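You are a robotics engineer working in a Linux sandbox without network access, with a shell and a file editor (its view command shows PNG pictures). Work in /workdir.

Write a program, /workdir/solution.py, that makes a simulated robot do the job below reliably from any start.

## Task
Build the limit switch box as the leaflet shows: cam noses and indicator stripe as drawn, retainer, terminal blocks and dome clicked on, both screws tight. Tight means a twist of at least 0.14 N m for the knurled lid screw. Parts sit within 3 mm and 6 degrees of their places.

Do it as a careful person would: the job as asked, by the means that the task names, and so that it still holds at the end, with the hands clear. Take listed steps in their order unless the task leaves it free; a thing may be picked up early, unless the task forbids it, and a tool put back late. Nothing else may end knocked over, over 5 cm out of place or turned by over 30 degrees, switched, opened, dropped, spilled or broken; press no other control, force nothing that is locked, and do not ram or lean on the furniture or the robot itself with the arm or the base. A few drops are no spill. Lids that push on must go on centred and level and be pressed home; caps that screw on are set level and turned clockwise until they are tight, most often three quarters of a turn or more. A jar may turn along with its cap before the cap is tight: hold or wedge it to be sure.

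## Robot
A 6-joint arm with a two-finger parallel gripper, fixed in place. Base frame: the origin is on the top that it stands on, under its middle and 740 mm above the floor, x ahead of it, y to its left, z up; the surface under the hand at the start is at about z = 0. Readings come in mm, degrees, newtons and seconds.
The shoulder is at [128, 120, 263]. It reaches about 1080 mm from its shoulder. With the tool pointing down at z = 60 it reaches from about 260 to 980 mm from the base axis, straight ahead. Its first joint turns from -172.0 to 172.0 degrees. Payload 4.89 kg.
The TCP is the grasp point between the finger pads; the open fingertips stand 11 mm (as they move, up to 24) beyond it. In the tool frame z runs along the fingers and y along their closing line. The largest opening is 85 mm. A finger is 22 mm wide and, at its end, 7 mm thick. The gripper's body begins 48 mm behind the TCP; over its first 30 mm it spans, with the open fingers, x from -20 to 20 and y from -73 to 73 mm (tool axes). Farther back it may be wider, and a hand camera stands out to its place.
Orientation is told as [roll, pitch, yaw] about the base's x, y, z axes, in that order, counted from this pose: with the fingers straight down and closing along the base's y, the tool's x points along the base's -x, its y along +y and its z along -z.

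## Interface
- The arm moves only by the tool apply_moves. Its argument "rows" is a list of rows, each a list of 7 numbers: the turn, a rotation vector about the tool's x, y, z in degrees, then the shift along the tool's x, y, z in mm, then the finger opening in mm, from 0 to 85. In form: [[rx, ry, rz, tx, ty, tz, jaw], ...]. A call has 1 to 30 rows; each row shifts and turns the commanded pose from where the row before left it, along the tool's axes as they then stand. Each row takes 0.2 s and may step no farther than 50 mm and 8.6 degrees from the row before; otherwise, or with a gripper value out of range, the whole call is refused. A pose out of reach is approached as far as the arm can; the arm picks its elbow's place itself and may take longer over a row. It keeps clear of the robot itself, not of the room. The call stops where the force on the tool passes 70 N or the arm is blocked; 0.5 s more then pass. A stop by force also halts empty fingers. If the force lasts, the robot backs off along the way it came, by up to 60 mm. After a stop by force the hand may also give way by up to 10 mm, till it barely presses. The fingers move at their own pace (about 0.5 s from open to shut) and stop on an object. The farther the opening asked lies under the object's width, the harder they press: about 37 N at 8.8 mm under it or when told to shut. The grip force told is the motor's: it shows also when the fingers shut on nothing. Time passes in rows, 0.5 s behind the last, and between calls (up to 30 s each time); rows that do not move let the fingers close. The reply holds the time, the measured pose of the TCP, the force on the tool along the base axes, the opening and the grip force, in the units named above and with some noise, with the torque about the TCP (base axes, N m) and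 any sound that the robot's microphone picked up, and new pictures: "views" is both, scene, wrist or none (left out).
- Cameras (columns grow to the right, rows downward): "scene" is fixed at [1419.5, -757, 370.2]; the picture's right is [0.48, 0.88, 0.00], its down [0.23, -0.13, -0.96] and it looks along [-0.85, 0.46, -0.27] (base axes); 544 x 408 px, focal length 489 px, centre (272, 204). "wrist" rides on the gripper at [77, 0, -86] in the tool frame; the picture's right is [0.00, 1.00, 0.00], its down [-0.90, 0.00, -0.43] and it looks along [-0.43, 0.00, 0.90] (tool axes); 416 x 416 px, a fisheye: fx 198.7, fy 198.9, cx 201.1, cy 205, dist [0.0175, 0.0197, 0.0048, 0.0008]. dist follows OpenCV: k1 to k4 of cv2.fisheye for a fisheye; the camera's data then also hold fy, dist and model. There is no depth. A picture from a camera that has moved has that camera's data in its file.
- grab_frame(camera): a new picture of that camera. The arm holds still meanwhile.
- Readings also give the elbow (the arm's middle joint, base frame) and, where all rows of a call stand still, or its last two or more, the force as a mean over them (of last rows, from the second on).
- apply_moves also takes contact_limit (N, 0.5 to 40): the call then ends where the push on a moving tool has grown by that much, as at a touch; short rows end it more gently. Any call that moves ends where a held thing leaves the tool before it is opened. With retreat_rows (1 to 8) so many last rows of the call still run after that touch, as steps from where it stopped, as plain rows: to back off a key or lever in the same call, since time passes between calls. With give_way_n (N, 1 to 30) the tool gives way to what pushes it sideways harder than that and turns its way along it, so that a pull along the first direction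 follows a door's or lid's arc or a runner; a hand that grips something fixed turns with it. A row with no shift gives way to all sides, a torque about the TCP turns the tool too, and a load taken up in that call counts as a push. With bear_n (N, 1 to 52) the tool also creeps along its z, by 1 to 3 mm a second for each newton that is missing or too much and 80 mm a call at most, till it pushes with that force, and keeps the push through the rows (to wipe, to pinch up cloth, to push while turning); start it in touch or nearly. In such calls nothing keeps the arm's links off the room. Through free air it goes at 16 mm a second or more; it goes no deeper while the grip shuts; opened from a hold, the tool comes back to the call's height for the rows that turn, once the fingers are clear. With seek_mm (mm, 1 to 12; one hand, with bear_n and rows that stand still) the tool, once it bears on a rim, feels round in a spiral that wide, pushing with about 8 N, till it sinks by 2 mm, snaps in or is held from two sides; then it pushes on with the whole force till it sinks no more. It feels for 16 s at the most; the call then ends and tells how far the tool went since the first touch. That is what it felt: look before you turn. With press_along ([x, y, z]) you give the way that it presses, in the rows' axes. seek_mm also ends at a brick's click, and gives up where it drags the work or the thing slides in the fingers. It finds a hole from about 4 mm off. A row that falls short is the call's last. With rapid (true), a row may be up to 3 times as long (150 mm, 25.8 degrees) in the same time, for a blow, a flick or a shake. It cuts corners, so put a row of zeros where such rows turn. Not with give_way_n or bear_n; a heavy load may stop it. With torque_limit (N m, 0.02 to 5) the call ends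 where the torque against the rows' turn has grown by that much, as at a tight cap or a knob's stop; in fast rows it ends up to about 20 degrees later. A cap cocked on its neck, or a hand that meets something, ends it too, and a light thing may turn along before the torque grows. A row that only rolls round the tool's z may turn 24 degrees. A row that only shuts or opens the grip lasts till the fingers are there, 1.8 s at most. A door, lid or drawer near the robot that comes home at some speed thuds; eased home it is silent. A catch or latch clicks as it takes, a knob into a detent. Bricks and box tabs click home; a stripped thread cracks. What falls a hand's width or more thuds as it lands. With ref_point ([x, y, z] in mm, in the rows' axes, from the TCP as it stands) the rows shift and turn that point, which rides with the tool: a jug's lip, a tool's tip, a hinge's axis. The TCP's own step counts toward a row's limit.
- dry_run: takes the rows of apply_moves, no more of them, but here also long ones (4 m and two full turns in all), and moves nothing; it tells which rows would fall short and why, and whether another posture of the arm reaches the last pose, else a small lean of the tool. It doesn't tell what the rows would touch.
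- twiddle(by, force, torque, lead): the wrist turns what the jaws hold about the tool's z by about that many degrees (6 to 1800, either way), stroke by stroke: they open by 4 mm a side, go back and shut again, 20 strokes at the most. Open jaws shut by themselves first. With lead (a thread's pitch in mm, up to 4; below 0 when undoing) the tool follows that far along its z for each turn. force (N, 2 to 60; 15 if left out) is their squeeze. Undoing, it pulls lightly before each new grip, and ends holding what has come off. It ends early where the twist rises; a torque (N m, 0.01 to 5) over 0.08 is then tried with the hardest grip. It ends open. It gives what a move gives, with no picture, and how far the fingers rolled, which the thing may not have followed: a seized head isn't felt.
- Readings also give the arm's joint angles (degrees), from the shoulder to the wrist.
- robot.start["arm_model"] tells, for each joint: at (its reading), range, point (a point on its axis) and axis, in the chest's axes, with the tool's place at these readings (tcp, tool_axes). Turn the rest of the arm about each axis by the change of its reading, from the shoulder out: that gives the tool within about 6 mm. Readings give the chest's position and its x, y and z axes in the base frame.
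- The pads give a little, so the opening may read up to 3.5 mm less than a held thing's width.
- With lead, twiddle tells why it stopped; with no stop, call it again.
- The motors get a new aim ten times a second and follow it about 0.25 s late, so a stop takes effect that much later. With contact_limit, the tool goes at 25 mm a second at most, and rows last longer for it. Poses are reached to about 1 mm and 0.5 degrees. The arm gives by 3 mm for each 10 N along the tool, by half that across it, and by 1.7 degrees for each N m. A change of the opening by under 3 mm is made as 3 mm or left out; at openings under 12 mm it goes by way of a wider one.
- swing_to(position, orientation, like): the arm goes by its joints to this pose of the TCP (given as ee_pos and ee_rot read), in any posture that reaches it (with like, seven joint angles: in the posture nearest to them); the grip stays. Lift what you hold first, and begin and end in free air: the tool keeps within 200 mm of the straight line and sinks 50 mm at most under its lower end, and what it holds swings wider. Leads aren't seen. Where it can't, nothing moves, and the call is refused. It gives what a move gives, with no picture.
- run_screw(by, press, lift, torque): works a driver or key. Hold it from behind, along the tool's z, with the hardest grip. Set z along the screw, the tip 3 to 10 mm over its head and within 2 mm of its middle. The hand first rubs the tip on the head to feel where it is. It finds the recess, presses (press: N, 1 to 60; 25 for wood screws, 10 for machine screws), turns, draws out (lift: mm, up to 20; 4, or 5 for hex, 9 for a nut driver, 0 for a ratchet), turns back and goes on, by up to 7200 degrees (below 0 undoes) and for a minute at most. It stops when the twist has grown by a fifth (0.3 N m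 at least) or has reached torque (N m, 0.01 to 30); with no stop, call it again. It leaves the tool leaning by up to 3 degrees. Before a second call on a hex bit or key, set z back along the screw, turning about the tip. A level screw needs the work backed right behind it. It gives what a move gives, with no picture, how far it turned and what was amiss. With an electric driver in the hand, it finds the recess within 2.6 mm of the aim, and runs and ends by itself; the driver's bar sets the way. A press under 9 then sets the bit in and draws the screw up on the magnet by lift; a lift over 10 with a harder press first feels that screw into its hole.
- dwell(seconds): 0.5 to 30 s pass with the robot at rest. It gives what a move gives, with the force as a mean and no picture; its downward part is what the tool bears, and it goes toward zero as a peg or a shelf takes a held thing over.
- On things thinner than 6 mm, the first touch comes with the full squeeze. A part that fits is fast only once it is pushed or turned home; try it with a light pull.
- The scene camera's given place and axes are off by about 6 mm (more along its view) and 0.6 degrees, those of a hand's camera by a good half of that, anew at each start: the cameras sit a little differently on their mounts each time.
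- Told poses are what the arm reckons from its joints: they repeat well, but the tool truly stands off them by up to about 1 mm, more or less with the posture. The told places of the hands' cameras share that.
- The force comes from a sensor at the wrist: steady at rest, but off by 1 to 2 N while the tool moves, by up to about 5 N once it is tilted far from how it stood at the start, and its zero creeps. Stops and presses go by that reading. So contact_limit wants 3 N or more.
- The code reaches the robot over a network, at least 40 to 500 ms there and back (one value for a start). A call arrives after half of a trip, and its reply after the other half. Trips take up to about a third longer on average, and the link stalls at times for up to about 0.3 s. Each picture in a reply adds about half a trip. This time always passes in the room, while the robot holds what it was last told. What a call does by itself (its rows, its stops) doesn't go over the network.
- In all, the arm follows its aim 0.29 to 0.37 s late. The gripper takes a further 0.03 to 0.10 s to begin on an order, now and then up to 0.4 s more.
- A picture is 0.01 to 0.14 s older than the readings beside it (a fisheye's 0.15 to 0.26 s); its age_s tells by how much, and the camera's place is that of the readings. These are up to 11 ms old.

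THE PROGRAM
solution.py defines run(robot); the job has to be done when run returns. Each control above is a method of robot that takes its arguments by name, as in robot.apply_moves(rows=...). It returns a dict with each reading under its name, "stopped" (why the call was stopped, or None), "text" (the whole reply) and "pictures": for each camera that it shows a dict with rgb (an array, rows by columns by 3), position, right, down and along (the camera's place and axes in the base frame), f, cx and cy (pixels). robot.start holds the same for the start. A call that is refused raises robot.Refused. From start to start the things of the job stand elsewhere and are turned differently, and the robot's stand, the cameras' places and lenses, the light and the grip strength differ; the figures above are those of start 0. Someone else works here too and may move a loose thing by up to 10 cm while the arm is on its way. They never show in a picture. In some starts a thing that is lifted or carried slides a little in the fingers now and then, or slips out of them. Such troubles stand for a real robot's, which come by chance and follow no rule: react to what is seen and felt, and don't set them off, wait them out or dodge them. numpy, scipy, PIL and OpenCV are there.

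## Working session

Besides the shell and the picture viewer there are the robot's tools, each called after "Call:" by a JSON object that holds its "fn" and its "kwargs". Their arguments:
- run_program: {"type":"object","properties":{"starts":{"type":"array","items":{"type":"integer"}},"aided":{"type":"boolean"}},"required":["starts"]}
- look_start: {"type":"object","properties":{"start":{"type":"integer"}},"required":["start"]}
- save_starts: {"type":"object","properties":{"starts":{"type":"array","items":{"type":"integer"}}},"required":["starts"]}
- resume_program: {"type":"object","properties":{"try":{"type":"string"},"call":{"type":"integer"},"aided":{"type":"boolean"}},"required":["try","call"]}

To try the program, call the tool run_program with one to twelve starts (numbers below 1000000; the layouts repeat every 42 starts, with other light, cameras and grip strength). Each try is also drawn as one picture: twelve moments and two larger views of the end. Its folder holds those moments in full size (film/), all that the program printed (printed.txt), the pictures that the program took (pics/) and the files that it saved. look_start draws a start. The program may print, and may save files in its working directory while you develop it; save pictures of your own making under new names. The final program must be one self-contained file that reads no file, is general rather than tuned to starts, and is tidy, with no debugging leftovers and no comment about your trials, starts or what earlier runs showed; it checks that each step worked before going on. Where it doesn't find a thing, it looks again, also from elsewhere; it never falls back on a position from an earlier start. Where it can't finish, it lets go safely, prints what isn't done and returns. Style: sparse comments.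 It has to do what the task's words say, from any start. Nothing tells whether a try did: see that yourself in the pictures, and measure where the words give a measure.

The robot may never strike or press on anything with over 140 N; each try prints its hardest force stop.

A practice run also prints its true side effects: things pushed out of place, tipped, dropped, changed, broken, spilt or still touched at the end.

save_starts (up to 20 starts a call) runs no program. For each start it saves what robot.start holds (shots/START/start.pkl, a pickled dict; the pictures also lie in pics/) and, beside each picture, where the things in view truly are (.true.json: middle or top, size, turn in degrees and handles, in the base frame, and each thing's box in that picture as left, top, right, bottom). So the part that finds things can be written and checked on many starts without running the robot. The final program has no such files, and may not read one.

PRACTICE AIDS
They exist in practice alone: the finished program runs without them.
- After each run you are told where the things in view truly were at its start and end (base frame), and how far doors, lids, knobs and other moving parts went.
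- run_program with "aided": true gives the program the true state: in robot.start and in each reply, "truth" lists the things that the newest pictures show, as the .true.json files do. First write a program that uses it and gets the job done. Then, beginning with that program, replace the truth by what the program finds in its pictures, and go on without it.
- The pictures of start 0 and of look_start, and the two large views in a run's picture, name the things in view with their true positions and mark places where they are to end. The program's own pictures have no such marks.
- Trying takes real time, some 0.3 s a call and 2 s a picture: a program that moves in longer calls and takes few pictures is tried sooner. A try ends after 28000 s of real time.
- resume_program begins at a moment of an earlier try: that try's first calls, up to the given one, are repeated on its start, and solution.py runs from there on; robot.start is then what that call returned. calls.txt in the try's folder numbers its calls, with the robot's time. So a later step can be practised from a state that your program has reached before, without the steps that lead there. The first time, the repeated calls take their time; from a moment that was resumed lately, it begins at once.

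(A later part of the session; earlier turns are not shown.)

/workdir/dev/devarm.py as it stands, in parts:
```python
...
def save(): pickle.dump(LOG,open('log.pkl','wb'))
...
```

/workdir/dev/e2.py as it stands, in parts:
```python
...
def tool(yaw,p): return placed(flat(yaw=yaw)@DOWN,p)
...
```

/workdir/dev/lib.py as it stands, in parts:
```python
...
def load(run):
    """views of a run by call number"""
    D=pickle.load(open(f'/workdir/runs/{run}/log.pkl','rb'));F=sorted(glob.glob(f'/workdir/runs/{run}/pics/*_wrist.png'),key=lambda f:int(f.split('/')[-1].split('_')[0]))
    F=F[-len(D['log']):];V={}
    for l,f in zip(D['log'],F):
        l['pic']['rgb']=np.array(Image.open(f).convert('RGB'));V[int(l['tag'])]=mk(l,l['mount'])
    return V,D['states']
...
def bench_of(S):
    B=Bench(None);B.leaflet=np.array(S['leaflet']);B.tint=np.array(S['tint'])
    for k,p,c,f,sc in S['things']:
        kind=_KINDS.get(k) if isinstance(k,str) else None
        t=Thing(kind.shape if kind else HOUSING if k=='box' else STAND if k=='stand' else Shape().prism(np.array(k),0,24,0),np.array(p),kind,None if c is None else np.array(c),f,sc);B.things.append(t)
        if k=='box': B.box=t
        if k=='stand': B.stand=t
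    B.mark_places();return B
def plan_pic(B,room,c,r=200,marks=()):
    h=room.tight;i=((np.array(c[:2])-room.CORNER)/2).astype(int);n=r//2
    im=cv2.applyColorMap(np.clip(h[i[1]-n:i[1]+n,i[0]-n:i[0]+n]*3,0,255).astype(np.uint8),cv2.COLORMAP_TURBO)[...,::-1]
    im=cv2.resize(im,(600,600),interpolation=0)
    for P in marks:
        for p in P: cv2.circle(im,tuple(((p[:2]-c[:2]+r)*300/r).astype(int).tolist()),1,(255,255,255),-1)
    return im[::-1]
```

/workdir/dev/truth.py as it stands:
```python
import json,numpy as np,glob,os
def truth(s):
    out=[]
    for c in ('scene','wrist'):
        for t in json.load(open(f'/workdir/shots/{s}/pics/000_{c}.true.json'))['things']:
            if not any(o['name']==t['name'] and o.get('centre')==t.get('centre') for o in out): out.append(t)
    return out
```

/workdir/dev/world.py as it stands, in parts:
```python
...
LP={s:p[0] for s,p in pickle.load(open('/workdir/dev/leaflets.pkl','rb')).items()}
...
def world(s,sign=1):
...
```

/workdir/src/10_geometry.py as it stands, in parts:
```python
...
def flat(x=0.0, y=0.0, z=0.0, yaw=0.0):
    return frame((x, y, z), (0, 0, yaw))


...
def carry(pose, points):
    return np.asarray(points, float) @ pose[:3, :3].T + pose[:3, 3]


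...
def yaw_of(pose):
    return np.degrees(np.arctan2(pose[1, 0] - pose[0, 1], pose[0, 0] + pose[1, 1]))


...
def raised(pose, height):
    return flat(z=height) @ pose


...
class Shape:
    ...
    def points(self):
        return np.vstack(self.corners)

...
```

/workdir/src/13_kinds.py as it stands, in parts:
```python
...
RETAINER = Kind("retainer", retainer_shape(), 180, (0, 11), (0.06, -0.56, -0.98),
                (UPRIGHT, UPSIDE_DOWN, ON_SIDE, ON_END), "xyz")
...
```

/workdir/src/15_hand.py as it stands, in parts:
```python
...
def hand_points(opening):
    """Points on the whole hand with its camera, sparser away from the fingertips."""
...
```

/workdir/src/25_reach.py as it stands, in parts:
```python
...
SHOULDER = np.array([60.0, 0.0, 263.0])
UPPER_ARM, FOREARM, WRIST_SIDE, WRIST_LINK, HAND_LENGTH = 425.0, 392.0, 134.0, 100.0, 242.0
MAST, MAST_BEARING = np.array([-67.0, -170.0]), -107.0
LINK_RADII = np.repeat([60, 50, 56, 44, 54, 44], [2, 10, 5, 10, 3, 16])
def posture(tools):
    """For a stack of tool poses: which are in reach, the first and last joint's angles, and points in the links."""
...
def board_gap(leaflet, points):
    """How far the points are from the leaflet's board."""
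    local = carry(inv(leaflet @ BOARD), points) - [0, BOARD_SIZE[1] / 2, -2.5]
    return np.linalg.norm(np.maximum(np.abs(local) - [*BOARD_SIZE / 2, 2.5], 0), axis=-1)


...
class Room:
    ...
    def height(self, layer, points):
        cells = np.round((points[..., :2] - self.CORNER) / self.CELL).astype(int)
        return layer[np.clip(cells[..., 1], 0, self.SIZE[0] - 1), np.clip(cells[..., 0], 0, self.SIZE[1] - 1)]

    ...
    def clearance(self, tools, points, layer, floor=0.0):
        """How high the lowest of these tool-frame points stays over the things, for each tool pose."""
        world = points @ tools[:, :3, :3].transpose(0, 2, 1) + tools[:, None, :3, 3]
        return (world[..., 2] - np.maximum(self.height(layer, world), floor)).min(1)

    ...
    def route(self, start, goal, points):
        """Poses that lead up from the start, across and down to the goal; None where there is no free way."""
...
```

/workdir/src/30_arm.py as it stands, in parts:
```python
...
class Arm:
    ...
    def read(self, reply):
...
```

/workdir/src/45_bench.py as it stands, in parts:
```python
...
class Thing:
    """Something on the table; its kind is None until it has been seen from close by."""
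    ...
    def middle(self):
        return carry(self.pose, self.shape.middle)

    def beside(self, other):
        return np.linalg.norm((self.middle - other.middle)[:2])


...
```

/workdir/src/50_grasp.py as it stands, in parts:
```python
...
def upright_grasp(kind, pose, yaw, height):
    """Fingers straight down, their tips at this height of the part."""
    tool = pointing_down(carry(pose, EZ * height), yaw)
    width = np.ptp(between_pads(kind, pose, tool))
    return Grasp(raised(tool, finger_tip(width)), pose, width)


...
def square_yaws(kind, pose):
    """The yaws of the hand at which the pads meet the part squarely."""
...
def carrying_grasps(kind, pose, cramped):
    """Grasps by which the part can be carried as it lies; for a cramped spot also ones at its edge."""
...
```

Call:
{"fn": "run_program", "kwargs": {"starts": [98,100,86,61,63,65,66,67,68,69,70,71], "aided": true}}

```text
start 98: the program ran to its end; ended at 671 s after 294 calls; force stops 0; side effects: none; picture: runs/026_start98/film.png
truly, at the start (base frame, mm): shaft bush middle [525.0, -421.0, 9.0], turned -53.0 degrees; cam shaft middle [715.0, -155.0, 51.0], turned 0.0 degrees; red cam middle [943.0, -313.0, 5.0], turned -141.0 degrees; cam spacer middle [920.0, -220.0, 5.0], turned -78.0 degrees; green cam middle [707.0, -506.0, 5.0], turned -48.0 degrees; microswitch middle [734.0, -280.0, 5.0], turned 111.0 degrees; microswitch middle [420.0, -586.0, 5.0], turned 172.0 degrees; switch insulator middle [432.0, -333.0, 4.0], turned -1.0 degrees; switch box lid middle [296.0, -281.0, 30.0], turned 4.0 degrees; indicator drum middle [822.0, -315.0, 8.0], turned 102.0 degrees; switch retainer middle [188.0, -266.0, 6.0], turned 14.0 degrees; grey terminal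 block middle [498.0, -368.0, 8.0], turned 166.0 degrees; blue terminal block middle [730.0, -357.0, 8.0], turned -101.0 degrees; yellow terminal block middle [752.0, -100.0, 8.0], turned 41.0 degrees; knurled lid screw middle [787.0, 22.0, 6.0], turned 31.0 degrees; knurled lid screw middle [558.0, -488.0, 6.0], turned -135.0 degrees
truly, at the end (base frame, mm): cam shaft middle [550.0, -270.0, 58.0], turned 0.0 degrees; red cam middle [548.0, -271.0, 41.0], turned 0.0 degrees; cam spacer middle [550.0, -271.0, 50.0], turned -48.0 degrees; green cam middle [550.0, -273.0, 59.0], turned 0.0 degrees; microswitch middle [513.0, -270.0, 58.0], turned 0.0 degrees; microswitch middle [512.0, -270.0, 40.0], turned 0.0 degrees; switch insulator middle [510.0, -270.0, 49.0], turned 0.0 degrees; switch box lid middle [296.0, -281.0, 30.0], turned 4.0 degrees; indicator drum middle [822.0, -315.0, 8.0], turned 102.0 degrees; switch retainer middle [188.0, -266.0, 6.0], turned 14.0 degrees; grey terminal block middle [498.0, -368.0, 8.0], turned 166.0 degrees; blue terminal block middle [730.0, -357.0, 8.0], turned -101.0 degrees; yellow terminal block middle [752.0, -100.0, 8.0], turned 41.0 degrees; knurled lid screw middle [787.0, 22.0, 6.0], turned 31.0 degrees; knurled lid screw middle [558.0, -488.0, 6.0], turned -135.0 degrees; clear dome middle [450.0, -461.0, 13.0], turned -124.0 degrees
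Trouble: the retainer can't be reached.
Not fitted: retainer, blue terminal block, yellow terminal block, grey terminal block, lid, lid screw, lid screw, indicator drum, dome
calls 294 pics 95 real 584 cpu 60 done 8 mishaps 3

start 100: the program ran to its end; ended at 1555 s after 635 calls; force stops 0; side effects: none; picture: runs/026_start100/film.png
truly, at the start (base frame, mm): shaft bush middle [342.0, -836.0, 9.0], turned -59.0 degrees; cam shaft middle [445.0, -665.0, 51.0], turned -90.0 degrees; red cam middle [197.0, -520.0, 5.0], turned 117.0 degrees; cam spacer middle [197.0, -755.0, 5.0], turned -155.0 degrees; green cam middle [136.0, -732.0, 5.0], turned 175.0 degrees; microswitch middle [213.0, -54.0, 5.0], turned 176.0 degrees; microswitch middle [345.0, -215.0, 5.0], turned -23.0 degrees; switch insulator middle [313.0, -347.0, 4.0], turned -90.0 degrees; switch box lid middle [133.0, -414.0, 30.0], turned 177.0 degrees; indicator drum middle [522.0, -723.0, 8.0], turned -12.0 degrees; switch retainer middle [229.0, -259.0, 6.0], turned -127.0 degrees; grey terminal block middle [279.0, -812.0, 8.0], turned -61.0 degrees; blue terminal block middle [282.0, -672.0, 8.0], turned -148.0 degrees; yellow terminal block middle [141.0, -657.0, 8.0], turned 127.0 degrees; knurled lid screw middle [539.0, -863.0, 6.0], turned -33.0 degrees; knurled lid screw middle [350.0, -917.0, 6.0], turned 108.0 degrees
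truly, at the end (base frame, mm): switch box lid middle [330.0, -500.0, 64.0], turned -90.0 degrees; indicator drum middle [330.0, -500.0, 101.0], turned -90.0 degrees; knurled lid screw middle [330.0, -428.0, 59.0], turned 116.0 degrees; knurled lid screw middle [330.0, -572.0, 59.0], turned 173.0 degrees; clear dome middle [330.0, -500.0, 102.0], turned 144.0 degrees; limit switch box leaflet middle [620.0, -452.0, 133.0], turned -99.0 degrees
The limit switch box is built.
calls 635 pics 176 real 1393 cpu 131 done 17 mishaps 1

start 86: the program ran to its end; ended at 2140 s after 731 calls; force stops 0; side effects: none; picture: runs/026_start86/film.png
truly, at the start (base frame, mm): shaft bush middle [470.0, -455.0, 9.0], turned 159.0 degrees; cam shaft middle [715.0, -205.0, 51.0], turned 0.0 degrees; red cam middle [966.0, -114.0, 5.0], turned 145.0 degrees; cam spacer middle [561.0, -470.0, 5.0], turned -150.0 degrees; green cam middle [724.0, -466.0, 5.0], turned 45.0 degrees; microswitch middle [301.0, -184.0, 5.0], turned -177.0 degrees; microswitch middle [494.0, -191.0, 5.0], turned 176.0 degrees; switch insulator middle [424.0, -533.0, 4.0], turned -85.0 degrees; switch box lid middle [346.0, -278.0, 30.0], turned -7.0 degrees; indicator drum middle [824.0, -309.0, 8.0], turned 60.0 degrees; switch retainer middle [150.0, -394.0, 6.0], turned 7.0 degrees; grey terminal block middle [609.0, -188.0, 8.0], turned -176.0 degrees; blue terminal block middle [935.0, -319.0, 8.0], turned -179.0 degrees; yellow terminal block middle [896.0, -478.0, 8.0], turned 127.0 degrees; knurled lid screw middle [730.0, -351.0, 6.0], turned 70.0 degrees; knurled lid screw middle [892.0, -201.0, 6.0], turned -149.0 degrees
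truly, at the end (base frame, mm): switch box lid middle [550.0, -320.0, 64.0], turned 0.0 degrees; indicator drum middle [550.0, -320.0, 101.0], turned 0.0 degrees; knurled lid screw middle [622.0, -320.0, 59.0], turned 88.0 degrees; knurled lid screw middle [478.0, -320.0, 59.0], turned 113.0 degrees; clear dome middle [550.0, -320.0, 102.0], turned -163.0 degrees; limit switch box leaflet middle [451.0, -29.0, 133.0], turned -8.0 degrees
The limit switch box is built.
calls 731 pics 206 real 2019 cpu 143 done 17 mishaps 1

start 61: the program ran to its end; ended at 1614 s after 603 calls; force stops 0; side effects: none; picture: runs/026_start61/film.png
truly, at the start (base frame, mm): shaft bush middle [501.0, -460.0, 9.0], turned -41.0 degrees; cam shaft middle [715.0, -205.0, 51.0], turned 0.0 degrees; red cam middle [681.0, -302.0, 5.0], turned -103.0 degrees; cam spacer middle [718.0, -556.0, 5.0], turned -155.0 degrees; green cam middle [990.0, -270.0, 5.0], turned 130.0 degrees; microswitch middle [681.0, -434.0, 5.0], turned 166.0 degrees; microswitch middle [623.0, -219.0, 5.0], turned -58.0 degrees; switch insulator middle [248.0, -510.0, 4.0], turned -78.0 degrees; switch box lid middle [395.0, -439.0, 30.0], turned 88.0 degrees; indicator drum middle [875.0, -320.0, 8.0], turned 156.0 degrees; switch retainer middle [200.0, -520.0, 6.0], turned -12.0 degrees; grey terminal block middle [474.0, -417.0, 8.0], turned 90.0 degrees; blue terminal block middle [689.0, -365.0, 8.0], turned 113.0 degrees; yellow terminal block middle [678.0, -133.0, 8.0], turned -10.0 degrees; knurled lid screw middle [765.0, -406.0, 6.0], turned 81.0 degrees; knurled lid screw middle [817.0, -435.0, 6.0], turned -82.0 degrees
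truly, at the end (base frame, mm): switch box lid middle [550.0, -320.0, 64.0], turned -180.0 degrees; indicator drum middle [551.0, -321.0, 101.0], turned 180.0 degrees; knurled lid screw middle [478.0, -320.0, 59.0], turned 120.0 degrees; knurled lid screw middle [622.0, -320.0, 59.0], turned 88.0 degrees; clear dome middle [550.0, -320.0, 102.0], turned 56.0 degrees; limit switch box leaflet middle [582.0, 27.0, 133.0], turned 2.0 degrees
The limit switch box is built.
calls 603 pics 179 real 1398 cpu 147 done 17 mishaps 1

start 63: the program ran to its end; ended at 1758 s after 646 calls; force stops 0; side effects: none; picture: runs/026_start63/film.png
truly, at the start (base frame, mm): shaft bush middle [751.0, 420.0, 9.0], turned -142.0 degrees; cam shaft middle [544.0, 325.0, 51.0], turned 45.0 degrees; red cam middle [598.0, 46.0, 5.0], turned 81.0 degrees; cam spacer middle [720.0, 87.0, 5.0], turned 86.0 degrees; green cam middle [905.0, 345.0, 5.0], turned 153.0 degrees; microswitch middle [607.0, 266.0, 5.0], turned 24.0 degrees; microswitch middle [281.0, -259.0, 5.0], turned -25.0 degrees; switch insulator middle [363.0, 91.0, 4.0], turned 47.0 degrees; switch box lid middle [450.0, -98.0, 30.0], turned 117.0 degrees; indicator drum middle [684.0, 522.0, 8.0], turned -66.0 degrees; switch retainer middle [186.0, -109.0, 6.0], turned 17.0 degrees; grey terminal block middle [375.0, 146.0, 8.0], turned -124.0 degrees; blue terminal block middle [782.0, 373.0, 8.0], turned 139.0 degrees; yellow terminal block middle [667.0, 336.0, 8.0], turned -100.0 degrees; knurled lid screw middle [737.0, 316.0, 6.0], turned 30.0 degrees; knurled lid screw middle [365.0, 239.0, 6.0], turned 174.0 degrees
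truly, at the end (base frame, mm): switch box lid middle [509.0, 127.0, 64.0], turned -135.0 degrees; indicator drum middle [510.0, 127.0, 101.0], turned -135.0 degrees; knurled lid screw middle [560.0, 178.0, 59.0], turned 136.0 degrees; knurled lid screw middle [458.0, 76.0, 59.0], turned 127.0 degrees; clear dome middle [509.0, 127.0, 102.0], turned 45.0 degrees; limit switch box leaflet middle [250.0, 368.0, 133.0], turned 44.0 degrees
The limit switch box is built.
calls 646 pics 184 real 1523 cpu 138 done 17 mishaps 0

start 65: the program ran to its end; ended at 1806 s after 671 calls; force stops 0; side effects: none; picture: runs/026_start65/film.png
truly, at the start (base frame, mm): shaft bush middle [707.0, -291.0, 9.0], turned 143.0 degrees; cam shaft middle [665.0, -155.0, 51.0], turned 0.0 degrees; red cam middle [689.0, -242.0, 5.0], turned -177.0 degrees; cam spacer middle [719.0, -411.0, 5.0], turned -8.0 degrees; green cam middle [648.0, -548.0, 5.0], turned 117.0 degrees; microswitch middle [334.0, -211.0, 5.0], turned -12.0 degrees; microswitch middle [447.0, -426.0, 5.0], turned -151.0 degrees; switch insulator middle [518.0, -395.0, 4.0], turned -57.0 degrees; switch box lid middle [261.0, -474.0, 30.0], turned -160.0 degrees; indicator drum middle [598.0, -346.0, 8.0], turned 113.0 degrees; switch retainer middle [109.0, -346.0, 6.0], turned 0.0 degrees; grey terminal block middle [826.0, -355.0, 8.0], turned 20.0 degrees; blue terminal block middle [861.0, -298.0, 8.0], turned -74.0 degrees; yellow terminal block middle [636.0, -409.0, 8.0], turned -67.0 degrees; knurled lid screw middle [748.0, -348.0, 6.0], turned 172.0 degrees; knurled lid screw middle [529.0, -176.0, 6.0], turned -76.0 degrees
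truly, at the end (base frame, mm): switch box lid middle [500.0, -270.0, 64.0], turned 180.0 degrees; indicator drum middle [500.0, -270.0, 101.0], turned -180.0 degrees; knurled lid screw middle [572.0, -270.0, 59.0], turned 147.0 degrees; knurled lid screw middle [428.0, -270.0, 59.0], turned 120.0 degrees; clear dome middle [500.0, -270.0, 102.0], turned -133.0 degrees; limit switch box leaflet middle [462.0, 33.0, 133.0], turned -12.0 degrees
The limit switch box is built.
calls 671 pics 190 real 1542 cpu 129 done 17 mishaps 0

start 66: the program ran to its end; ended at 1690 s after 653 calls; force stops 0; side effects: none; picture: runs/026_start66/film.png
truly, at the start (base frame, mm): shaft bush middle [770.0, -360.0, 9.0], turned -85.0 degrees; cam shaft middle [785.0, -226.0, 51.0], turned -45.0 degrees; red cam middle [948.0, -368.0, 5.0], turned 18.0 degrees; cam spacer middle [731.0, -151.0, 5.0], turned -108.0 degrees; green cam middle [643.0, -368.0, 5.0], turned 130.0 degrees; microswitch middle [727.0, -274.0, 5.0], turned 6.0 degrees; microswitch middle [479.0, 117.0, 5.0], turned -121.0 degrees; switch insulator middle [514.0, -283.0, 4.0], turned 134.0 degrees; switch box lid middle [316.0, -169.0, 30.0], turned -29.0 degrees; indicator drum middle [711.0, -49.0, 8.0], turned -93.0 degrees; switch retainer middle [393.0, 80.0, 6.0], turned -64.0 degrees; grey terminal block middle [718.0, -401.0, 8.0], turned 34.0 degrees; blue terminal block middle [476.0, -391.0, 8.0], turned -144.0 degrees; yellow terminal block middle [680.0, -422.0, 8.0], turned -41.0 degrees; knurled lid screw middle [755.0, -466.0, 6.0], turned -117.0 degrees; knurled lid screw middle [521.0, -363.0, 6.0], turned 164.0 degrees
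truly, at the end (base frame, mm): switch box lid middle [587.0, -191.0, 64.0], turned -45.0 degrees; indicator drum middle [586.0, -190.0, 101.0], turned -45.0 degrees; knurled lid screw middle [536.0, -140.0, 59.0], turned 129.0 degrees; knurled lid screw middle [638.0, -242.0, 59.0], turned 129.0 degrees; clear dome middle [587.0, -191.0, 102.0], turned -166.0 degrees; limit switch box leaflet middle [877.0, 7.0, 133.0], turned -46.0 degrees
The limit switch box is built.
calls 653 pics 190 real 1499 cpu 140 done 17 mishaps 1

start 67: the program ran to its end; ended at 1762 s after 621 calls; force stops 0; side effects: none; picture: runs/026_start67/film.png
truly, at the start (base frame, mm): shaft bush middle [955.0, -193.0, 9.0], turned 20.0 degrees; cam shaft middle [785.0, -155.0, 51.0], turned -45.0 degrees; cam spacer middle [738.0, -292.0, 5.0], turned 0.0 degrees; green cam middle [667.0, -32.0, 5.0], turned -8.0 degrees; microswitch middle [440.0, 39.0, 5.0], turned -28.0 degrees; microswitch middle [605.0, 61.0, 5.0], turned -22.0 degrees; switch insulator middle [275.0, 130.0, 4.0], turned -122.0 degrees; switch box lid middle [318.0, -54.0, 30.0], turned -38.0 degrees; indicator drum middle [599.0, -299.0, 8.0], turned 93.0 degrees; switch retainer middle [372.0, 162.0, 6.0], turned -66.0 degrees; grey terminal block middle [635.0, -258.0, 8.0], turned -34.0 degrees; blue terminal block middle [508.0, 17.0, 8.0], turned -81.0 degrees; yellow terminal block middle [652.0, -367.0, 8.0], turned -175.0 degrees; knurled lid screw middle [797.0, -231.0, 6.0], turned 103.0 degrees; knurled lid screw middle [705.0, -65.0, 6.0], turned -122.0 degrees; clear dome middle [440.0, -184.0, 13.0], turned 158.0 degrees
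truly, at the end (base frame, mm): switch box lid middle [587.0, -120.0, 64.0], turned -45.0 degrees; indicator drum middle [587.0, -120.0, 101.0], turned 135.0 degrees; knurled lid screw middle [638.0, -171.0, 59.0], turned -138.0 degrees; knurled lid screw middle [536.0, -69.0, 59.0], turned 167.0 degrees; clear dome middle [587.0, -120.0, 102.0], turned -172.0 degrees; limit switch box leaflet middle [837.0, 82.0, 133.0], turned -51.0 degrees
The limit switch box is built.
calls 621 pics 180 real 1489 cpu 146 done 17 mishaps 1

start 68: the program ran to its end; ended at 1719 s after 653 calls; force stops 0; side effects: none; picture: runs/026_start68/film.png
truly, at the start (base frame, mm): shaft bush middle [703.0, -589.0, 9.0], turned 140.0 degrees; cam shaft middle [715.0, -255.0, 51.0], turned 0.0 degrees; red cam middle [493.0, -453.0, 5.0], turned -83.0 degrees; cam spacer middle [830.0, -191.0, 5.0], turned -14.0 degrees; green cam middle [746.0, -365.0, 5.0], turned -76.0 degrees; microswitch middle [246.0, -238.0, 5.0], turned -21.0 degrees; microswitch middle [488.0, -543.0, 5.0], turned 11.0 degrees; switch insulator middle [385.0, -552.0, 4.0], turned -12.0 degrees; switch box lid middle [64.0, -388.0, 30.0], turned 92.0 degrees; indicator drum middle [888.0, -328.0, 8.0], turned 131.0 degrees; switch retainer middle [298.0, -515.0, 6.0], turned -34.0 degrees; grey terminal block middle [817.0, -467.0, 8.0], turned -180.0 degrees; blue terminal block middle [501.0, -242.0, 8.0], turned 133.0 degrees; yellow terminal block middle [724.0, -319.0, 8.0], turned 66.0 degrees; knurled lid screw middle [377.0, -223.0, 6.0], turned 73.0 degrees; knurled lid screw middle [579.0, -235.0, 6.0], turned 61.0 degrees
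truly, at the end (base frame, mm): switch box lid middle [550.0, -370.0, 64.0], turned 180.0 degrees; indicator drum middle [550.0, -371.0, 101.0], turned 180.0 degrees; knurled lid screw middle [478.0, -370.0, 59.0], turned 116.0 degrees; knurled lid screw middle [622.0, -370.0, 59.0], turned 90.0 degrees; clear dome middle [550.0, -370.0, 102.0], turned 60.0 degrees; limit switch box leaflet middle [509.0, -60.0, 133.0], turned 0.0 degrees
The limit switch box is built.
calls 653 pics 193 real 1488 cpu 131 done 17 mishaps 0

start 69: the program ran to its end; ended at 903 s after 423 calls; force stops 0; side effects: none; picture: runs/026_start69/film.png
truly, at the start (base frame, mm): shaft bush middle [750.0, -333.0, 9.0], turned 167.0 degrees; cam shaft middle [665.0, -255.0, 51.0], turned 0.0 degrees; red cam middle [718.0, -493.0, 5.0], turned 29.0 degrees; cam spacer middle [850.0, -376.0, 5.0], turned 33.0 degrees; green cam middle [875.0, -226.0, 5.0], turned 144.0 degrees; microswitch middle [532.0, -548.0, 5.0], turned -110.0 degrees; microswitch middle [473.0, -466.0, 5.0], turned 10.0 degrees; switch insulator middle [119.0, -350.0, 4.0], turned 158.0 degrees; switch box lid middle [273.0, -358.0, 30.0], turned -164.0 degrees; indicator drum middle [867.0, -155.0, 8.0], turned 170.0 degrees; switch retainer middle [193.0, -488.0, 6.0], turned -2.0 degrees; grey terminal block middle [991.0, -398.0, 8.0], turned -140.0 degrees; blue terminal block middle [483.0, -211.0, 8.0], turned 84.0 degrees; yellow terminal block middle [962.0, -224.0, 8.0], turned -140.0 degrees; knurled lid screw middle [826.0, -313.0, 6.0], turned -9.0 degrees; knurled lid screw middle [702.0, -413.0, 6.0], turned -25.0 degrees
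truly, at the end (base frame, mm): cam shaft middle [501.0, -370.0, 58.0], turned 0.0 degrees; red cam middle [498.0, -371.0, 41.0], turned 0.0 degrees; cam spacer middle [500.0, -371.0, 50.0], turned 62.0 degrees; green cam middle [500.0, -373.0, 59.0], turned 0.0 degrees; microswitch middle [463.0, -370.0, 40.0], turned 0.0 degrees; microswitch middle [463.0, -370.0, 58.0], turned 0.0 degrees; switch insulator middle [460.0, -370.0, 49.0], turned -180.0 degrees; switch box lid middle [273.0, -358.0, 30.0], turned -164.0 degrees; indicator drum middle [867.0, -155.0, 8.0], turned 170.0 degrees; switch retainer middle [460.0, -370.0, 69.0], turned 0.0 degrees; grey terminal block middle [991.0, -398.0, 8.0], turned -140.0 degrees; blue terminal block middle [538.0, -370.0, 36.0], turned 180.0 degrees; yellow terminal block middle [538.0, -392.0, 36.0], turned -179.0 degrees; knurled lid screw middle [826.0, -313.0, 6.0], turned -9.0 degrees; knurled lid screw middle [702.0, -413.0, 6.0], turned -25.0 degrees; clear dome middle [560.0, -233.0, 13.0], turned 129.0 degrees
Trouble: the grey terminal block can't be reached.
Not fitted: grey terminal block, lid, lid screw, lid screw, indicator drum, dome
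calls 423 pics 128 real 796 cpu 94 done 11 mishaps 3

start 70: the program ran to its end; ended at 34 s after 13 calls; force stops 0; side effects: none; picture: runs/026_start70/film.png
truly, at the start (base frame, mm): shaft bush middle [509.0, -492.0, 9.0], turned -152.0 degrees; cam shaft middle [715.0, -205.0, 51.0], turned 0.0 degrees; red cam middle [760.0, -560.0, 5.0], turned 171.0 degrees; cam spacer middle [558.0, -200.0, 5.0], turned 72.0 degrees; green cam middle [825.0, -357.0, 5.0], turned -122.0 degrees; microswitch middle [347.0, -149.0, 5.0], turned 121.0 degrees; microswitch middle [356.0, -336.0, 5.0], turned -67.0 degrees; switch insulator middle [316.0, -398.0, 4.0], turned -173.0 degrees; switch box lid middle [208.0, -244.0, 30.0], turned -176.0 degrees; indicator drum middle [825.0, -113.0, 8.0], turned -41.0 degrees; switch retainer middle [202.0, -482.0, 6.0], turned -1.0 degrees; grey terminal block middle [730.0, -293.0, 8.0], turned -83.0 degrees; blue terminal block middle [479.0, -442.0, 8.0], turned 157.0 degrees; yellow terminal block middle [881.0, -465.0, 8.0], turned 119.0 degrees; knurled lid screw middle [700.0, -440.0, 6.0], turned 78.0 degrees; knurled lid screw middle [912.0, -238.0, 6.0], turned 6.0 degrees
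truly, at the end (base frame, mm): shaft bush middle [509.0, -492.0, 9.0], turned -152.0 degrees; cam shaft middle [715.0, -205.0, 51.0], turned 0.0 degrees; red cam middle [760.0, -560.0, 5.0], turned 171.0 degrees; cam spacer middle [558.0, -200.0, 5.0], turned 72.0 degrees; green cam middle [825.0, -357.0, 5.0], turned -122.0 degrees; microswitch middle [347.0, -149.0, 5.0], turned 121.0 degrees; microswitch middle [356.0, -336.0, 5.0], turned -67.0 degrees; switch insulator middle [316.0, -398.0, 4.0], turned -173.0 degrees; switch box lid middle [208.0, -244.0, 30.0], turned -176.0 degrees; indicator drum middle [825.0, -113.0, 8.0], turned -41.0 degrees; switch retainer middle [202.0, -482.0, 6.0], turned -1.0 degrees; grey terminal block middle [730.0, -293.0, 8.0], turned -83.0 degrees; blue terminal block middle [479.0, -442.0, 8.0], turned 157.0 degrees; yellow terminal block middle [881.0, -465.0, 8.0], turned 119.0 degrees; knurled lid screw middle [700.0, -440.0, 6.0], turned 78.0 degrees; knurled lid screw middle [912.0, -238.0, 6.0], turned 6.0 degrees
Trouble: the arm finds no free way.
Not fitted: bush, shaft, red cam, spacer, green cam, microswitch, insulator, microswitch, retainer, blue terminal block, yellow terminal block, grey terminal block, lid, lid screw, lid screw, indicator drum, dome
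calls 13 pics 5 real 27 cpu 5 done None mishaps 0

start 71: the program ran to its end; ended at 1845 s after 671 calls; force stops 0; side effects: none; picture: runs/026_start71/film.png
truly, at the start (base frame, mm): shaft bush middle [617.0, -344.0, 9.0], turned 53.0 degrees; cam shaft middle [615.0, -255.0, 51.0], turned 0.0 degrees; red cam middle [755.0, -357.0, 5.0], turned 95.0 degrees; cam spacer middle [813.0, -407.0, 5.0], turned -19.0 degrees; green cam middle [622.0, -472.0, 5.0], turned 34.0 degrees; microswitch middle [278.0, -415.0, 5.0], turned -170.0 degrees; microswitch middle [143.0, -465.0, 5.0], turned -121.0 degrees; switch insulator middle [84.0, -368.0, 4.0], turned -87.0 degrees; switch box lid middle [337.0, -665.0, 30.0], turned -7.0 degrees; indicator drum middle [443.0, -190.0, 8.0], turned -107.0 degrees; switch retainer middle [159.0, -395.0, 6.0], turned 21.0 degrees; grey terminal block middle [843.0, -320.0, 8.0], turned -16.0 degrees; blue terminal block middle [643.0, -406.0, 8.0], turned -147.0 degrees; yellow terminal block middle [671.0, -537.0, 8.0], turned 20.0 degrees; knurled lid screw middle [797.0, -236.0, 6.0], turned 19.0 degrees; knurled lid screw middle [742.0, -503.0, 6.0], turned 129.0 degrees
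truly, at the end (base frame, mm): switch box lid middle [450.0, -370.0, 64.0], turned 0.0 degrees; indicator drum middle [450.0, -370.0, 101.0], turned -180.0 degrees; knurled lid screw middle [522.0, -370.0, 59.0], turned 84.0 degrees; knurled lid screw middle [378.0, -370.0, 59.0], turned 123.0 degrees; clear dome middle [450.0, -370.0, 102.0], turned 82.0 degrees; limit switch box leaflet middle [482.0, -29.0, 133.0], turned 5.0 degrees
The limit switch box is built.
calls 671 pics 193 real 1568 cpu 137 done 17 mishaps 1
```

```bash
cd /workdir; for s in 98 69 70; do echo == $s; tail -32 runs/026_start$s/trace.txt | cut -c1-150 | sed 's/ T=\[[^]]*\]//; s/ F=\[[^]]*\]//'; done; grep -c leant runs/026*/trace.txt
```

```text
== 98
280 apply_m {n:19, j:85} t=629.5 p=[530.9, -300.7, 136.9] r=[-0.2, -15.2, -60.0] o=85.2 g=0.1 
281 pic 88
# 281 inspect microswitch 0.48 [-0.3 -0.6 -0.7] [-0.1 -0.2 -0. ]
# 281 CHECKPOINT 8 t 629.5 real 547 cpu 49
282 apply_m {n:17, j:85} t=634.7 p=[189.4, -264.5, 127.1] r=[0.0, -30.2, -160.2] o=85.2 g=0.0 
283 pic 89
284 apply_m {n:22, j:85} t=640.4 p=[262.3, -292.4, 94.1] r=[0.0, 15.0, -20.3] o=85.2 g=0.1 
285 pic 90
# 285 examine [ 187.5 -266.2   12. ] {red cam:(0.26 0.25), retainer:(0.78 0.76)}
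# 285 found retainer [ 188.1 -266.8   -0.5] 14 0 0.78
# 285 way []
# 285 MISHAP the retainer can't be reached
# 285 way []
286 apply_m {n:5, j:85} t=647.9 p=[262.5, -292.8, 88.1] r=[0.0, 15.0, -20.3] o=85.2 g=0.1 
287 pic 91
288 apply_m {n:22, j:85} t=653.7 p=[190.6, -265.3, 119.3] r=[-0.1, -30.0, -160.0] o=85.2 g=0.1 
289 pic 92
# 289 examine [ 188.1 -266.8    5. ] {retainer:(0.74 0.72)}
# 289 found retainer [ 188.  -266.8   -0.5] 14 0 0.74
# 289 way []
# 289 MISHAP the retainer can't be reached
# 289 way []
290 apply_m {n:5, j:85} t=659.0 p=[190.6, -265.3, 119.2] r=[-0.1, -30.0, -160.0] o=85.2 g=0.0 
291 pic 93
292 apply_m {n:22, j:85} t=664.7 p=[262.6, -293.2, 87.5] r=[-0.2, 15.3, -20.2] o=85.2 g=0.0 
293 pic 94
# 293 examine [ 188.  -266.8    5. ] {retainer:(0.78 0.75)}
# 293 found retainer [ 187.7 -266.8   -0.8] 14 0 0.78
# 293 way []
# 293 MISHAP the retainer can't be reached
# 293 way []
294 apply_m {n:9, j:85} t=671.0 p=[262.3, -293.2, 219.3] r=[-0.2, 15.3, -20.2] o=85.2 g=0.1 
== 69
409 apply_m {n:20, j:85} t=854.7 p=[504.6, -379.6, 115.2] r=[-0.1, -15.1, 160.1] o=85.1 g=0.1 
410 pic 121
# 410 inspect yellow terminal block 0.6 [-0.2  0.2 -0.3] [0.1 0.1 0.5]
# 410 CHECKPOINT 11 t 854.7 real 749 cpu 79
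411 apply_m {n:13, j:85} t=858.6 p=[917.5, -397.8, 94.9] r=[-0.1, 14.9, 179.9] o=85.1 g=0.1 
412 pic 122
413 apply_m {n:23, j:85} t=864.2 p=[975.1, -381.8, 170.0] r=[0.2, -30.1, -40.1] o=85.1 g=0.0 
414 pic 123
# 414 examine [ 996.2 -398.8   12. ] {shaft:(0.13 0.13), grey ter:(0.6 0.6), lid scre:(0.19 0.19), dome:(0.27 0.27)}
# 414 found grey terminal block [ 997.9 -406.6    7.2] -140 90 0.6
# 414 way []
# 414 MISHAP the grey terminal block can't be reached
# 414 way []
415 apply_m {n:23, j:85} t=878.8 p=[912.1, -397.9, 90.1] r=[0.0, 15.0, 180.0] o=85.1 g=0.1 
416 pic 124
417 apply_m {n:23, j:85} t=884.3 p=[970.3, -380.3, 165.1] r=[0.2, -30.0, -40.0] o=85.1 g=0.0 
418 pic 125
# 418 examine [ 990.9 -398.1    7.2] {grey ter:(0.56 0.56)}
# 418 found grey terminal block [ 998.  -406.4    7.2] -140 90 0.56
# 418 way []
# 418 MISHAP the grey terminal block can't be reached
# 418 way []
419 apply_m {n:23, j:85} t=892.8 p=[912.3, -397.7, 89.8] r=[-0.1, 15.1, -179.9] o=85.1 g=0.1 
420 pic 126
421 apply_m {n:23, j:85} t=898.4 p=[969.8, -380.7, 165.1] r=[0.3, -29.9, -40.0] o=85.1 g=0.1 
422 pic 127
# 422 examine [ 990.9 -398.     7.2] {grey ter:(0.57 0.57)}
# 422 found grey terminal block [ 997.9 -406.5    7.5] -140 90 0.57
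# 422 way []
# 422 MISHAP the grey terminal block can't be reached
# 422 way []
423 apply_m {n:6, j:85} t=903.4 p=[970.0, -380.8, 221.0] r=[0.3, -29.9, -40.0] o=85.1 g=0.0 
== 70
1 apply_m {n:2, j:85} t=1.1 p=[210.3, -519.1, 400.3] r=[-0.1, 0.0, 0.0] o=85.1 g=0.0 
2 apply_m {n:14, j:85} t=4.7 p=[209.1, -498.3, 490.1] r=[0.3, 0.0, -88.2] o=85.1 g=0.1 
3 pic 0
4 apply_m {n:18, j:85} t=9.4 p=[209.3, -498.4, 489.7] r=[0.1, -0.2, 31.9] o=85.1 g=0.1 
5 pic 1
6 apply_m {n:30, j:85} t=16.4 p=[209.3, -498.5, 489.8] r=[0.0, 0.1, 151.8] o=85.1 g=0.1 
7 apply_m {n:3, j:85} t=17.8 p=[209.3, -498.5, 489.8] r=[0.0, 0.1, 151.9] o=85.1 g=0.0 
8 pic 2
9 apply_m {n:24, j:85} t=25.2 p=[162.2, -168.5, 315.8] r=[0.0, 0.3, -78.5] o=85.1 g=0.0 
10 pic 3
11 apply_m {n:10, j:85} t=28.3 p=[163.5, -420.7, 315.7] r=[-0.1, 0.0, -95.9] o=85.1 g=0.0 
12 pic 4
# 12 large [ 565.  -312.5] 1 [0.65, 0.39, 0.51]
# 12 large [ 207.5 -238.8] 1 [0.19, 0.18, 0.7]
# 12 large [ 777.5 -196.9] 1 [0.27, 0.53, 0.37]
# 12 way [(20, 20, 0), (120, 20, 0)]
13 apply_m {n:3, j:50} t=33.7 p=[163.5, -420.6, 315.7] r=[-0.1, 0.0, -96.4] o=50.0 g=0.0 
runs/026_start100/trace.txt:0
runs/026_start61/trace.txt:0
runs/026_start63/trace.txt:0
runs/026_start65/trace.txt:0
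runs/026_start66/trace.txt:0
runs/026_start67/trace.txt:0
runs/026_start68/trace.txt:0
runs/026_start69/trace.txt:0
runs/026_start70/trace.txt:0
runs/026_start71/trace.txt:0
runs/026_start86/trace.txt:0
runs/026_start98/trace.txt:0
```

```bash
cd /workdir && cat src/15_hand.py src/55_leaflet.py; python3 dev/t_plan.py 14 27 28; cat > /tmp/t98.py <<'E'
exec(open('/workdir/dev/lib.py').read())
D=pickle.load(open('/workdir/runs/026_start98/log.pkl','rb'));S=D['states'][8];b=bench_of(S)
th=Thing(RETAINER.shape,flat(188,-266.8,-.5,14),RETAINER);b.things=[t for t in b.things if np.linalg.norm(t.middle[:2]-th.middle[:2])>20]+[th]
room=b.room(th)
im=plan_pic(b,room,th.middle,200,[carry(th.pose,th.shape.skin)])
from PIL import Image
f=Image.open('/workdir/runs/026_start98/pics/'+sorted(__import__('os').listdir('/workdir/runs/026_start98/pics'))[-1]).convert('RGB').resize((600,600))
Image.fromarray(np.hstack([im,np.array(f)])).save('/workdir/v/a.jpg')
print([(t.kind and t.kind.name,t.middle.round()) for t in b.things if t.beside(th)<200], b.leaflet[:3,3],yaw_of(b.leaflet))
E
python3 /tmp/t98.py
```

```text
# ---------------------------------------------------------------- the hand

DOWN = spin(EY, 180)
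SIDEWAYS = np.array([[0, 0, 1, 0], [1, 0, 0, 0], [0, 1, 0, 0], [0, 0, 0, 1]], float)
CAMERA = frame((77, 0, -86), (0, -25.5, 0)) @ flat(yaw=90)
PAD_HALF_WIDTH, PAD_LENGTH = 11.0, 38.0


def finger_tip(opening):
    """How far the fingertips stand beyond the TCP."""
    return np.sqrt(57.15 ** 2 - (opening / 2 - 5.5) ** 2) - 32.7


def hand_shape(opening):
    return rounded_hand(round(opening * 2) / 2)


@functools.cache
def rounded_hand(opening):
    """Fingers, links and palm in the tool frame; outlines are in y and z."""
    y, tip = opening / 2, finger_tip(opening)
    knuckle = 66 + opening * 0.05
    pieces = [(11.0, [(y, tip), (y + 7, tip), (y + 7, tip - 38), (y, tip - 38)]),
              (8.0, [(y + 7, tip - 6), (y + 13.5, tip - 8), (y + 13.5, tip - 40), (y + 7, tip - 40)]),
              (14.0, [(y + 2, tip - 38), (y + 14, tip - 38), (y + 31, tip - 45), (knuckle, -72),
                      (knuckle - 6, -88), (y + 2, tip - 50)]),
              (20.0, [(y + 1, tip - 38), (y + 13, tip - 38), (y + 13, tip - 50), (20, -85), (5, -85),
                      (y + 1, tip - 50)])]
    shape = Shape()
    for (half, outline), side in itertools.product(pieces, (1, -1)):
        shape.prism(hull(np.array(outline) * [side, 1]), -half, half, weight=0, pose=SIDEWAYS)
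    palm = hull([(-25, -48), (25, -48), (43, -78), (-43, -78), (38, -100), (-38, -100)])
    return shape.prism(palm, -15, 15, weight=0, pose=SIDEWAYS)


@functools.cache
def hand_points(opening):
    """Points on the whole hand with its camera, sparser away from the fingertips."""
    body = Shape().prism(circle(44), -170, -78, 0).prism(rect(24, 42, x=-48), -112, -70, 0)
    body.prism(rect(66, 36, x=69), -150, -80, 0)
    points = np.vstack([hand_shape(opening).skin, body.skin])
    near = points[:, 2] > -15
    _, sparse = np.unique(np.round(points[~near] / 9), axis=0, return_index=True)
    return np.vstack([points[near], points[~near][sparse], hand_shape(opening).points, body.points])


# ---------------------------------------------------------------- making way for the arm

LEAFLET_GRIP = BOARD @ frame((0, BOARD_SIZE[1] - 3, -2.5), (90, 0, 0))


def slid(home, along, back, yaw):
    """The leaflet's pose after sliding along the table's edge, back toward it, and about its near rear corner."""
    return home @ flat(along - 210, back + 190, 0, yaw) @ flat(210, -190)


def foot_gaps(leaflet, things):
    """How far each thing is from the ground that the leaflet covers."""
    local = [carry(inv(leaflet) @ thing.pose, thing.shape.points) for thing in things]
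    return np.array([np.maximum(np.abs(points[:, 0]) - 210, -points[:, 1]).min() for points in local])


def upper_arm_places(target):
    """Where the upper arm would be for the many ways in which the hand can come to a target."""
    options = itertools.product(range(0, 360, 30), (-30, -15, 0, 15, 30, 45))
    in_reach, _, _, links = posture(np.array([pointing_down(target, yaw, lean) for yaw, lean in options]))
    return links[in_reach, :17]


def leaflet_way(home, offset, box, things):
    """Offsets that take the leaflet to where the arm can get at all things; none if it is best left where it is."""
    things = [thing for thing in things if carry(inv(home), thing.middle)[1] < 110]
    targets = [thing.middle * [1, 1, 0] + 30 * EZ for thing in things] + [around_base(-80, 500, 300)]
    arms = [links for links in map(upper_arm_places, targets) if len(links)]
    gaps = foot_gaps(slid(home, *offset), things)

    def hindrance(offset):
        shares = [(board_gap(slid(home, *offset), links) > LINK_RADII[:17] + 26).all(1).mean() for links in arms]
        return np.maximum(0.6 - np.array(shares), 0).sum()

    def cost(way):
        along, back, yaw = way[-1]
        leaflet = slid(home, *way[-1])
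        crowding = np.maximum(np.minimum(gaps, 50) - foot_gaps(leaflet, things), 0).sum()
        corner = np.linalg.norm((carry(leaflet @ BOARD, (-210, 305, 0)) - SHOULDER)[:2])
        return 400 * hindrance(way[-1]) + crowding + 0.5 * back + 2.5 * yaw + 0.3 * abs(corner - 340)

    def free(way):
        # The table ends close behind the leaflet, along the box's length.
        if np.diff([carry(inv(box) @ pose, (0, 90, 0))[1] for pose in (home, slid(home, *way[-1]))]) > 58:
            return False
        corners = [offset, *way]
        passed = np.vstack([np.linspace(a, b, 8) for a, b in zip(corners, corners[1:])])
        return all((foot_gaps(slid(home, *at), things) > np.minimum(gaps, 14) - 4).all() for at in passed)

    now = hindrance(offset)
    if now < 0.25:
        return []
    ways = [[(offset[0] + 20, back, yaw), (offset[0] + along, back, yaw)]
            for along in range(20, 280, 20) for back in (0, 20, 40) for yaw in (0, 5, 10, 15, 20)]
    return next((way for way in sorted(ways, key=cost) if hindrance(way[-1]) < now - 0.2 and free(way)), [])
14 2s stage 264 w17 | lid scre x1
27 2s WAY (40, 20, 0) 0s | grey ter x2 | stage 238 w17 | lid scre x1 | stage 234 w17 | lid scre x1
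28 2s WAY (120, 20, 0) 0s | yellow t x2 | stage 234 w17 | lid scre x1
[('lid', array([ 297., -282.,   29.])), ('retainer', array([ 188., -267.,    5.]))] [ 473.06 -175.46    1.47] -0.7099602577975425
```

View /workdir/v/a.jpg

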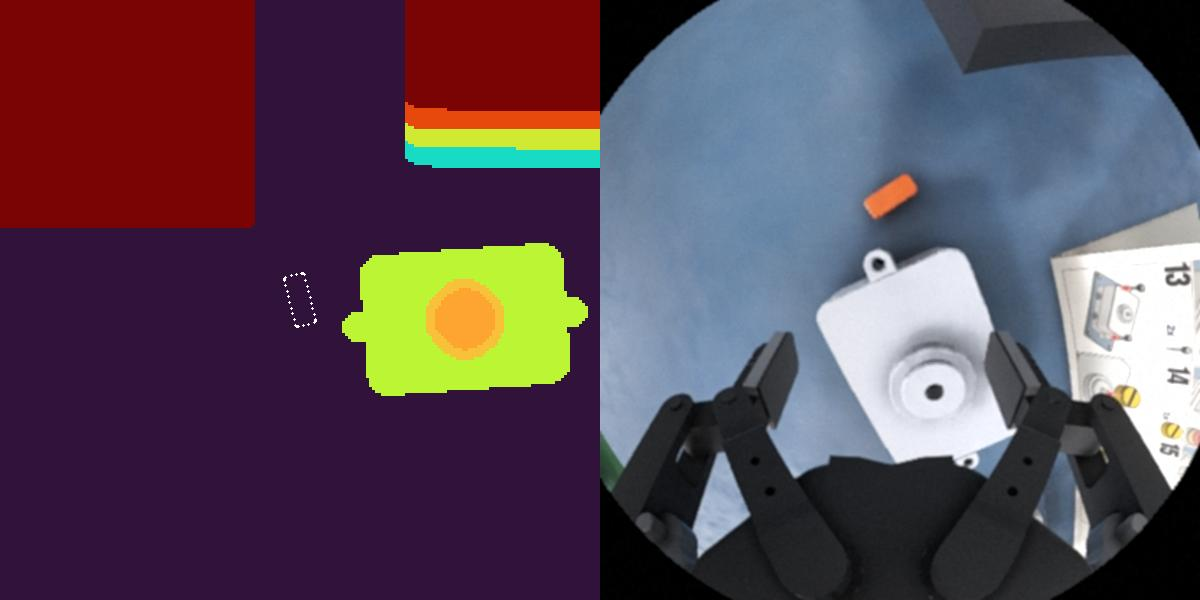

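```bash
cd /workdir && cat >> /tmp/t98.py <<'E'
import collections
def why(room,kind,pose,g,reserve):
    tools=np.array([raised(g.tool,h) for h in (0,20,40)])
    r,first,last,links=posture(tools)
    if not r.all():
        w=tools[:,:3,3]-HAND_LENGTH*tools[:,:3,2]-SHOULDER
        return 'reach:'+('last' if (abs(last)>168).any() else 'first' if (first<MAST_BEARING).any() else 'mast' if not (np.linalg.norm(links[..., :2] - MAST, axis=2) > LINK_RADII + 48).all() else 'span')
    over=links[...,2]-room.height(room.wide,links)-LINK_RADII
    if not (over[:,5:]>6+3*reserve).all(): return 'over'
    if not (board_gap(room.leaflet,links)>LINK_RADII+12+12*reserve).all(): return 'board'
    op=round(g.width+5);points=np.vstack([hand_points(op),hand_points(round(g.width))]);body=points[points[:,2]<-30]
    if room.clearance(tools[:1],points,room.tight)<=.3: return 'fingers'
    if room.clearance(tools[:1],body,room.tight)<=6: return 'body'
    if room.route(room.hub,tools[-1],points) is None: return 'route'
    return 'ok'
if __name__=='__main__':
  for cr in (0,1):
    G=[g for g in carrying_grasps(th.kind,th.pose,cr) if np.isfinite(g.cost)]
    print(collections.Counter(why(room,th.kind,th.pose,g,.4) for g in G))
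  for y in square_yaws(th.kind,th.pose):
    g=upright_grasp(th.kind,th.pose,y,1.5);print(y,why(room,th.kind,th.pose,g,.4),posture(g.tool[None])[1:3], (board_gap(room.leaflet,posture(g.tool[None])[3])-LINK_RADII).min())
E
python3 /tmp/t98.py; grep -n "^# .*\(way\|leaflet\)" runs/026_start98/trace.txt | head; python3 - <<'E'
exec(open('/workdir/dev/lib.py').read());exec(open('/workdir/dev/world.py').read())
print(LP[14][:3,3],yaw_of(LP[14]),LP[28][:3,3],yaw_of(LP[28]))
E
```

```text
[('lid', array([ 297., -282.,   29.])), ('retainer', array([ 188., -267.,    5.]))] [ 473.06 -175.46    1.47] -0.7099602577975425
Counter({'board': 123, 'reach:first': 79, 'reach:span': 58, 'reach:mast': 36, 'fingers': 35, 'reach:last': 24, 'over': 6, 'ok': 2, 'body': 1})
Counter({'board': 541, 'reach:span': 150, 'reach:mast': 105, 'reach:first': 68, 'reach:last': 63, 'fingers': 25})
-76.0 board (array([-91.3]), array([-15.3])) -11.274151693222308
104.0 board (array([-91.3]), array([164.7])) -11.274151693222308
13.999999999999998 board (array([-91.3]), array([-105.3])) -11.274151693222322
194.0 board (array([-91.3]), array([74.7])) -11.274151693222308
43:# 39 way []
61:# 53 way []
415:# 285 way []
417:# 285 way []
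424:# 289 way []
426:# 289 way []
433:# 293 way []
435:# 293 way []
[ 472.3  -178.47   -0.01] -1.0110680796324838 [491. -81.   0.] 3.0000000000000004
```

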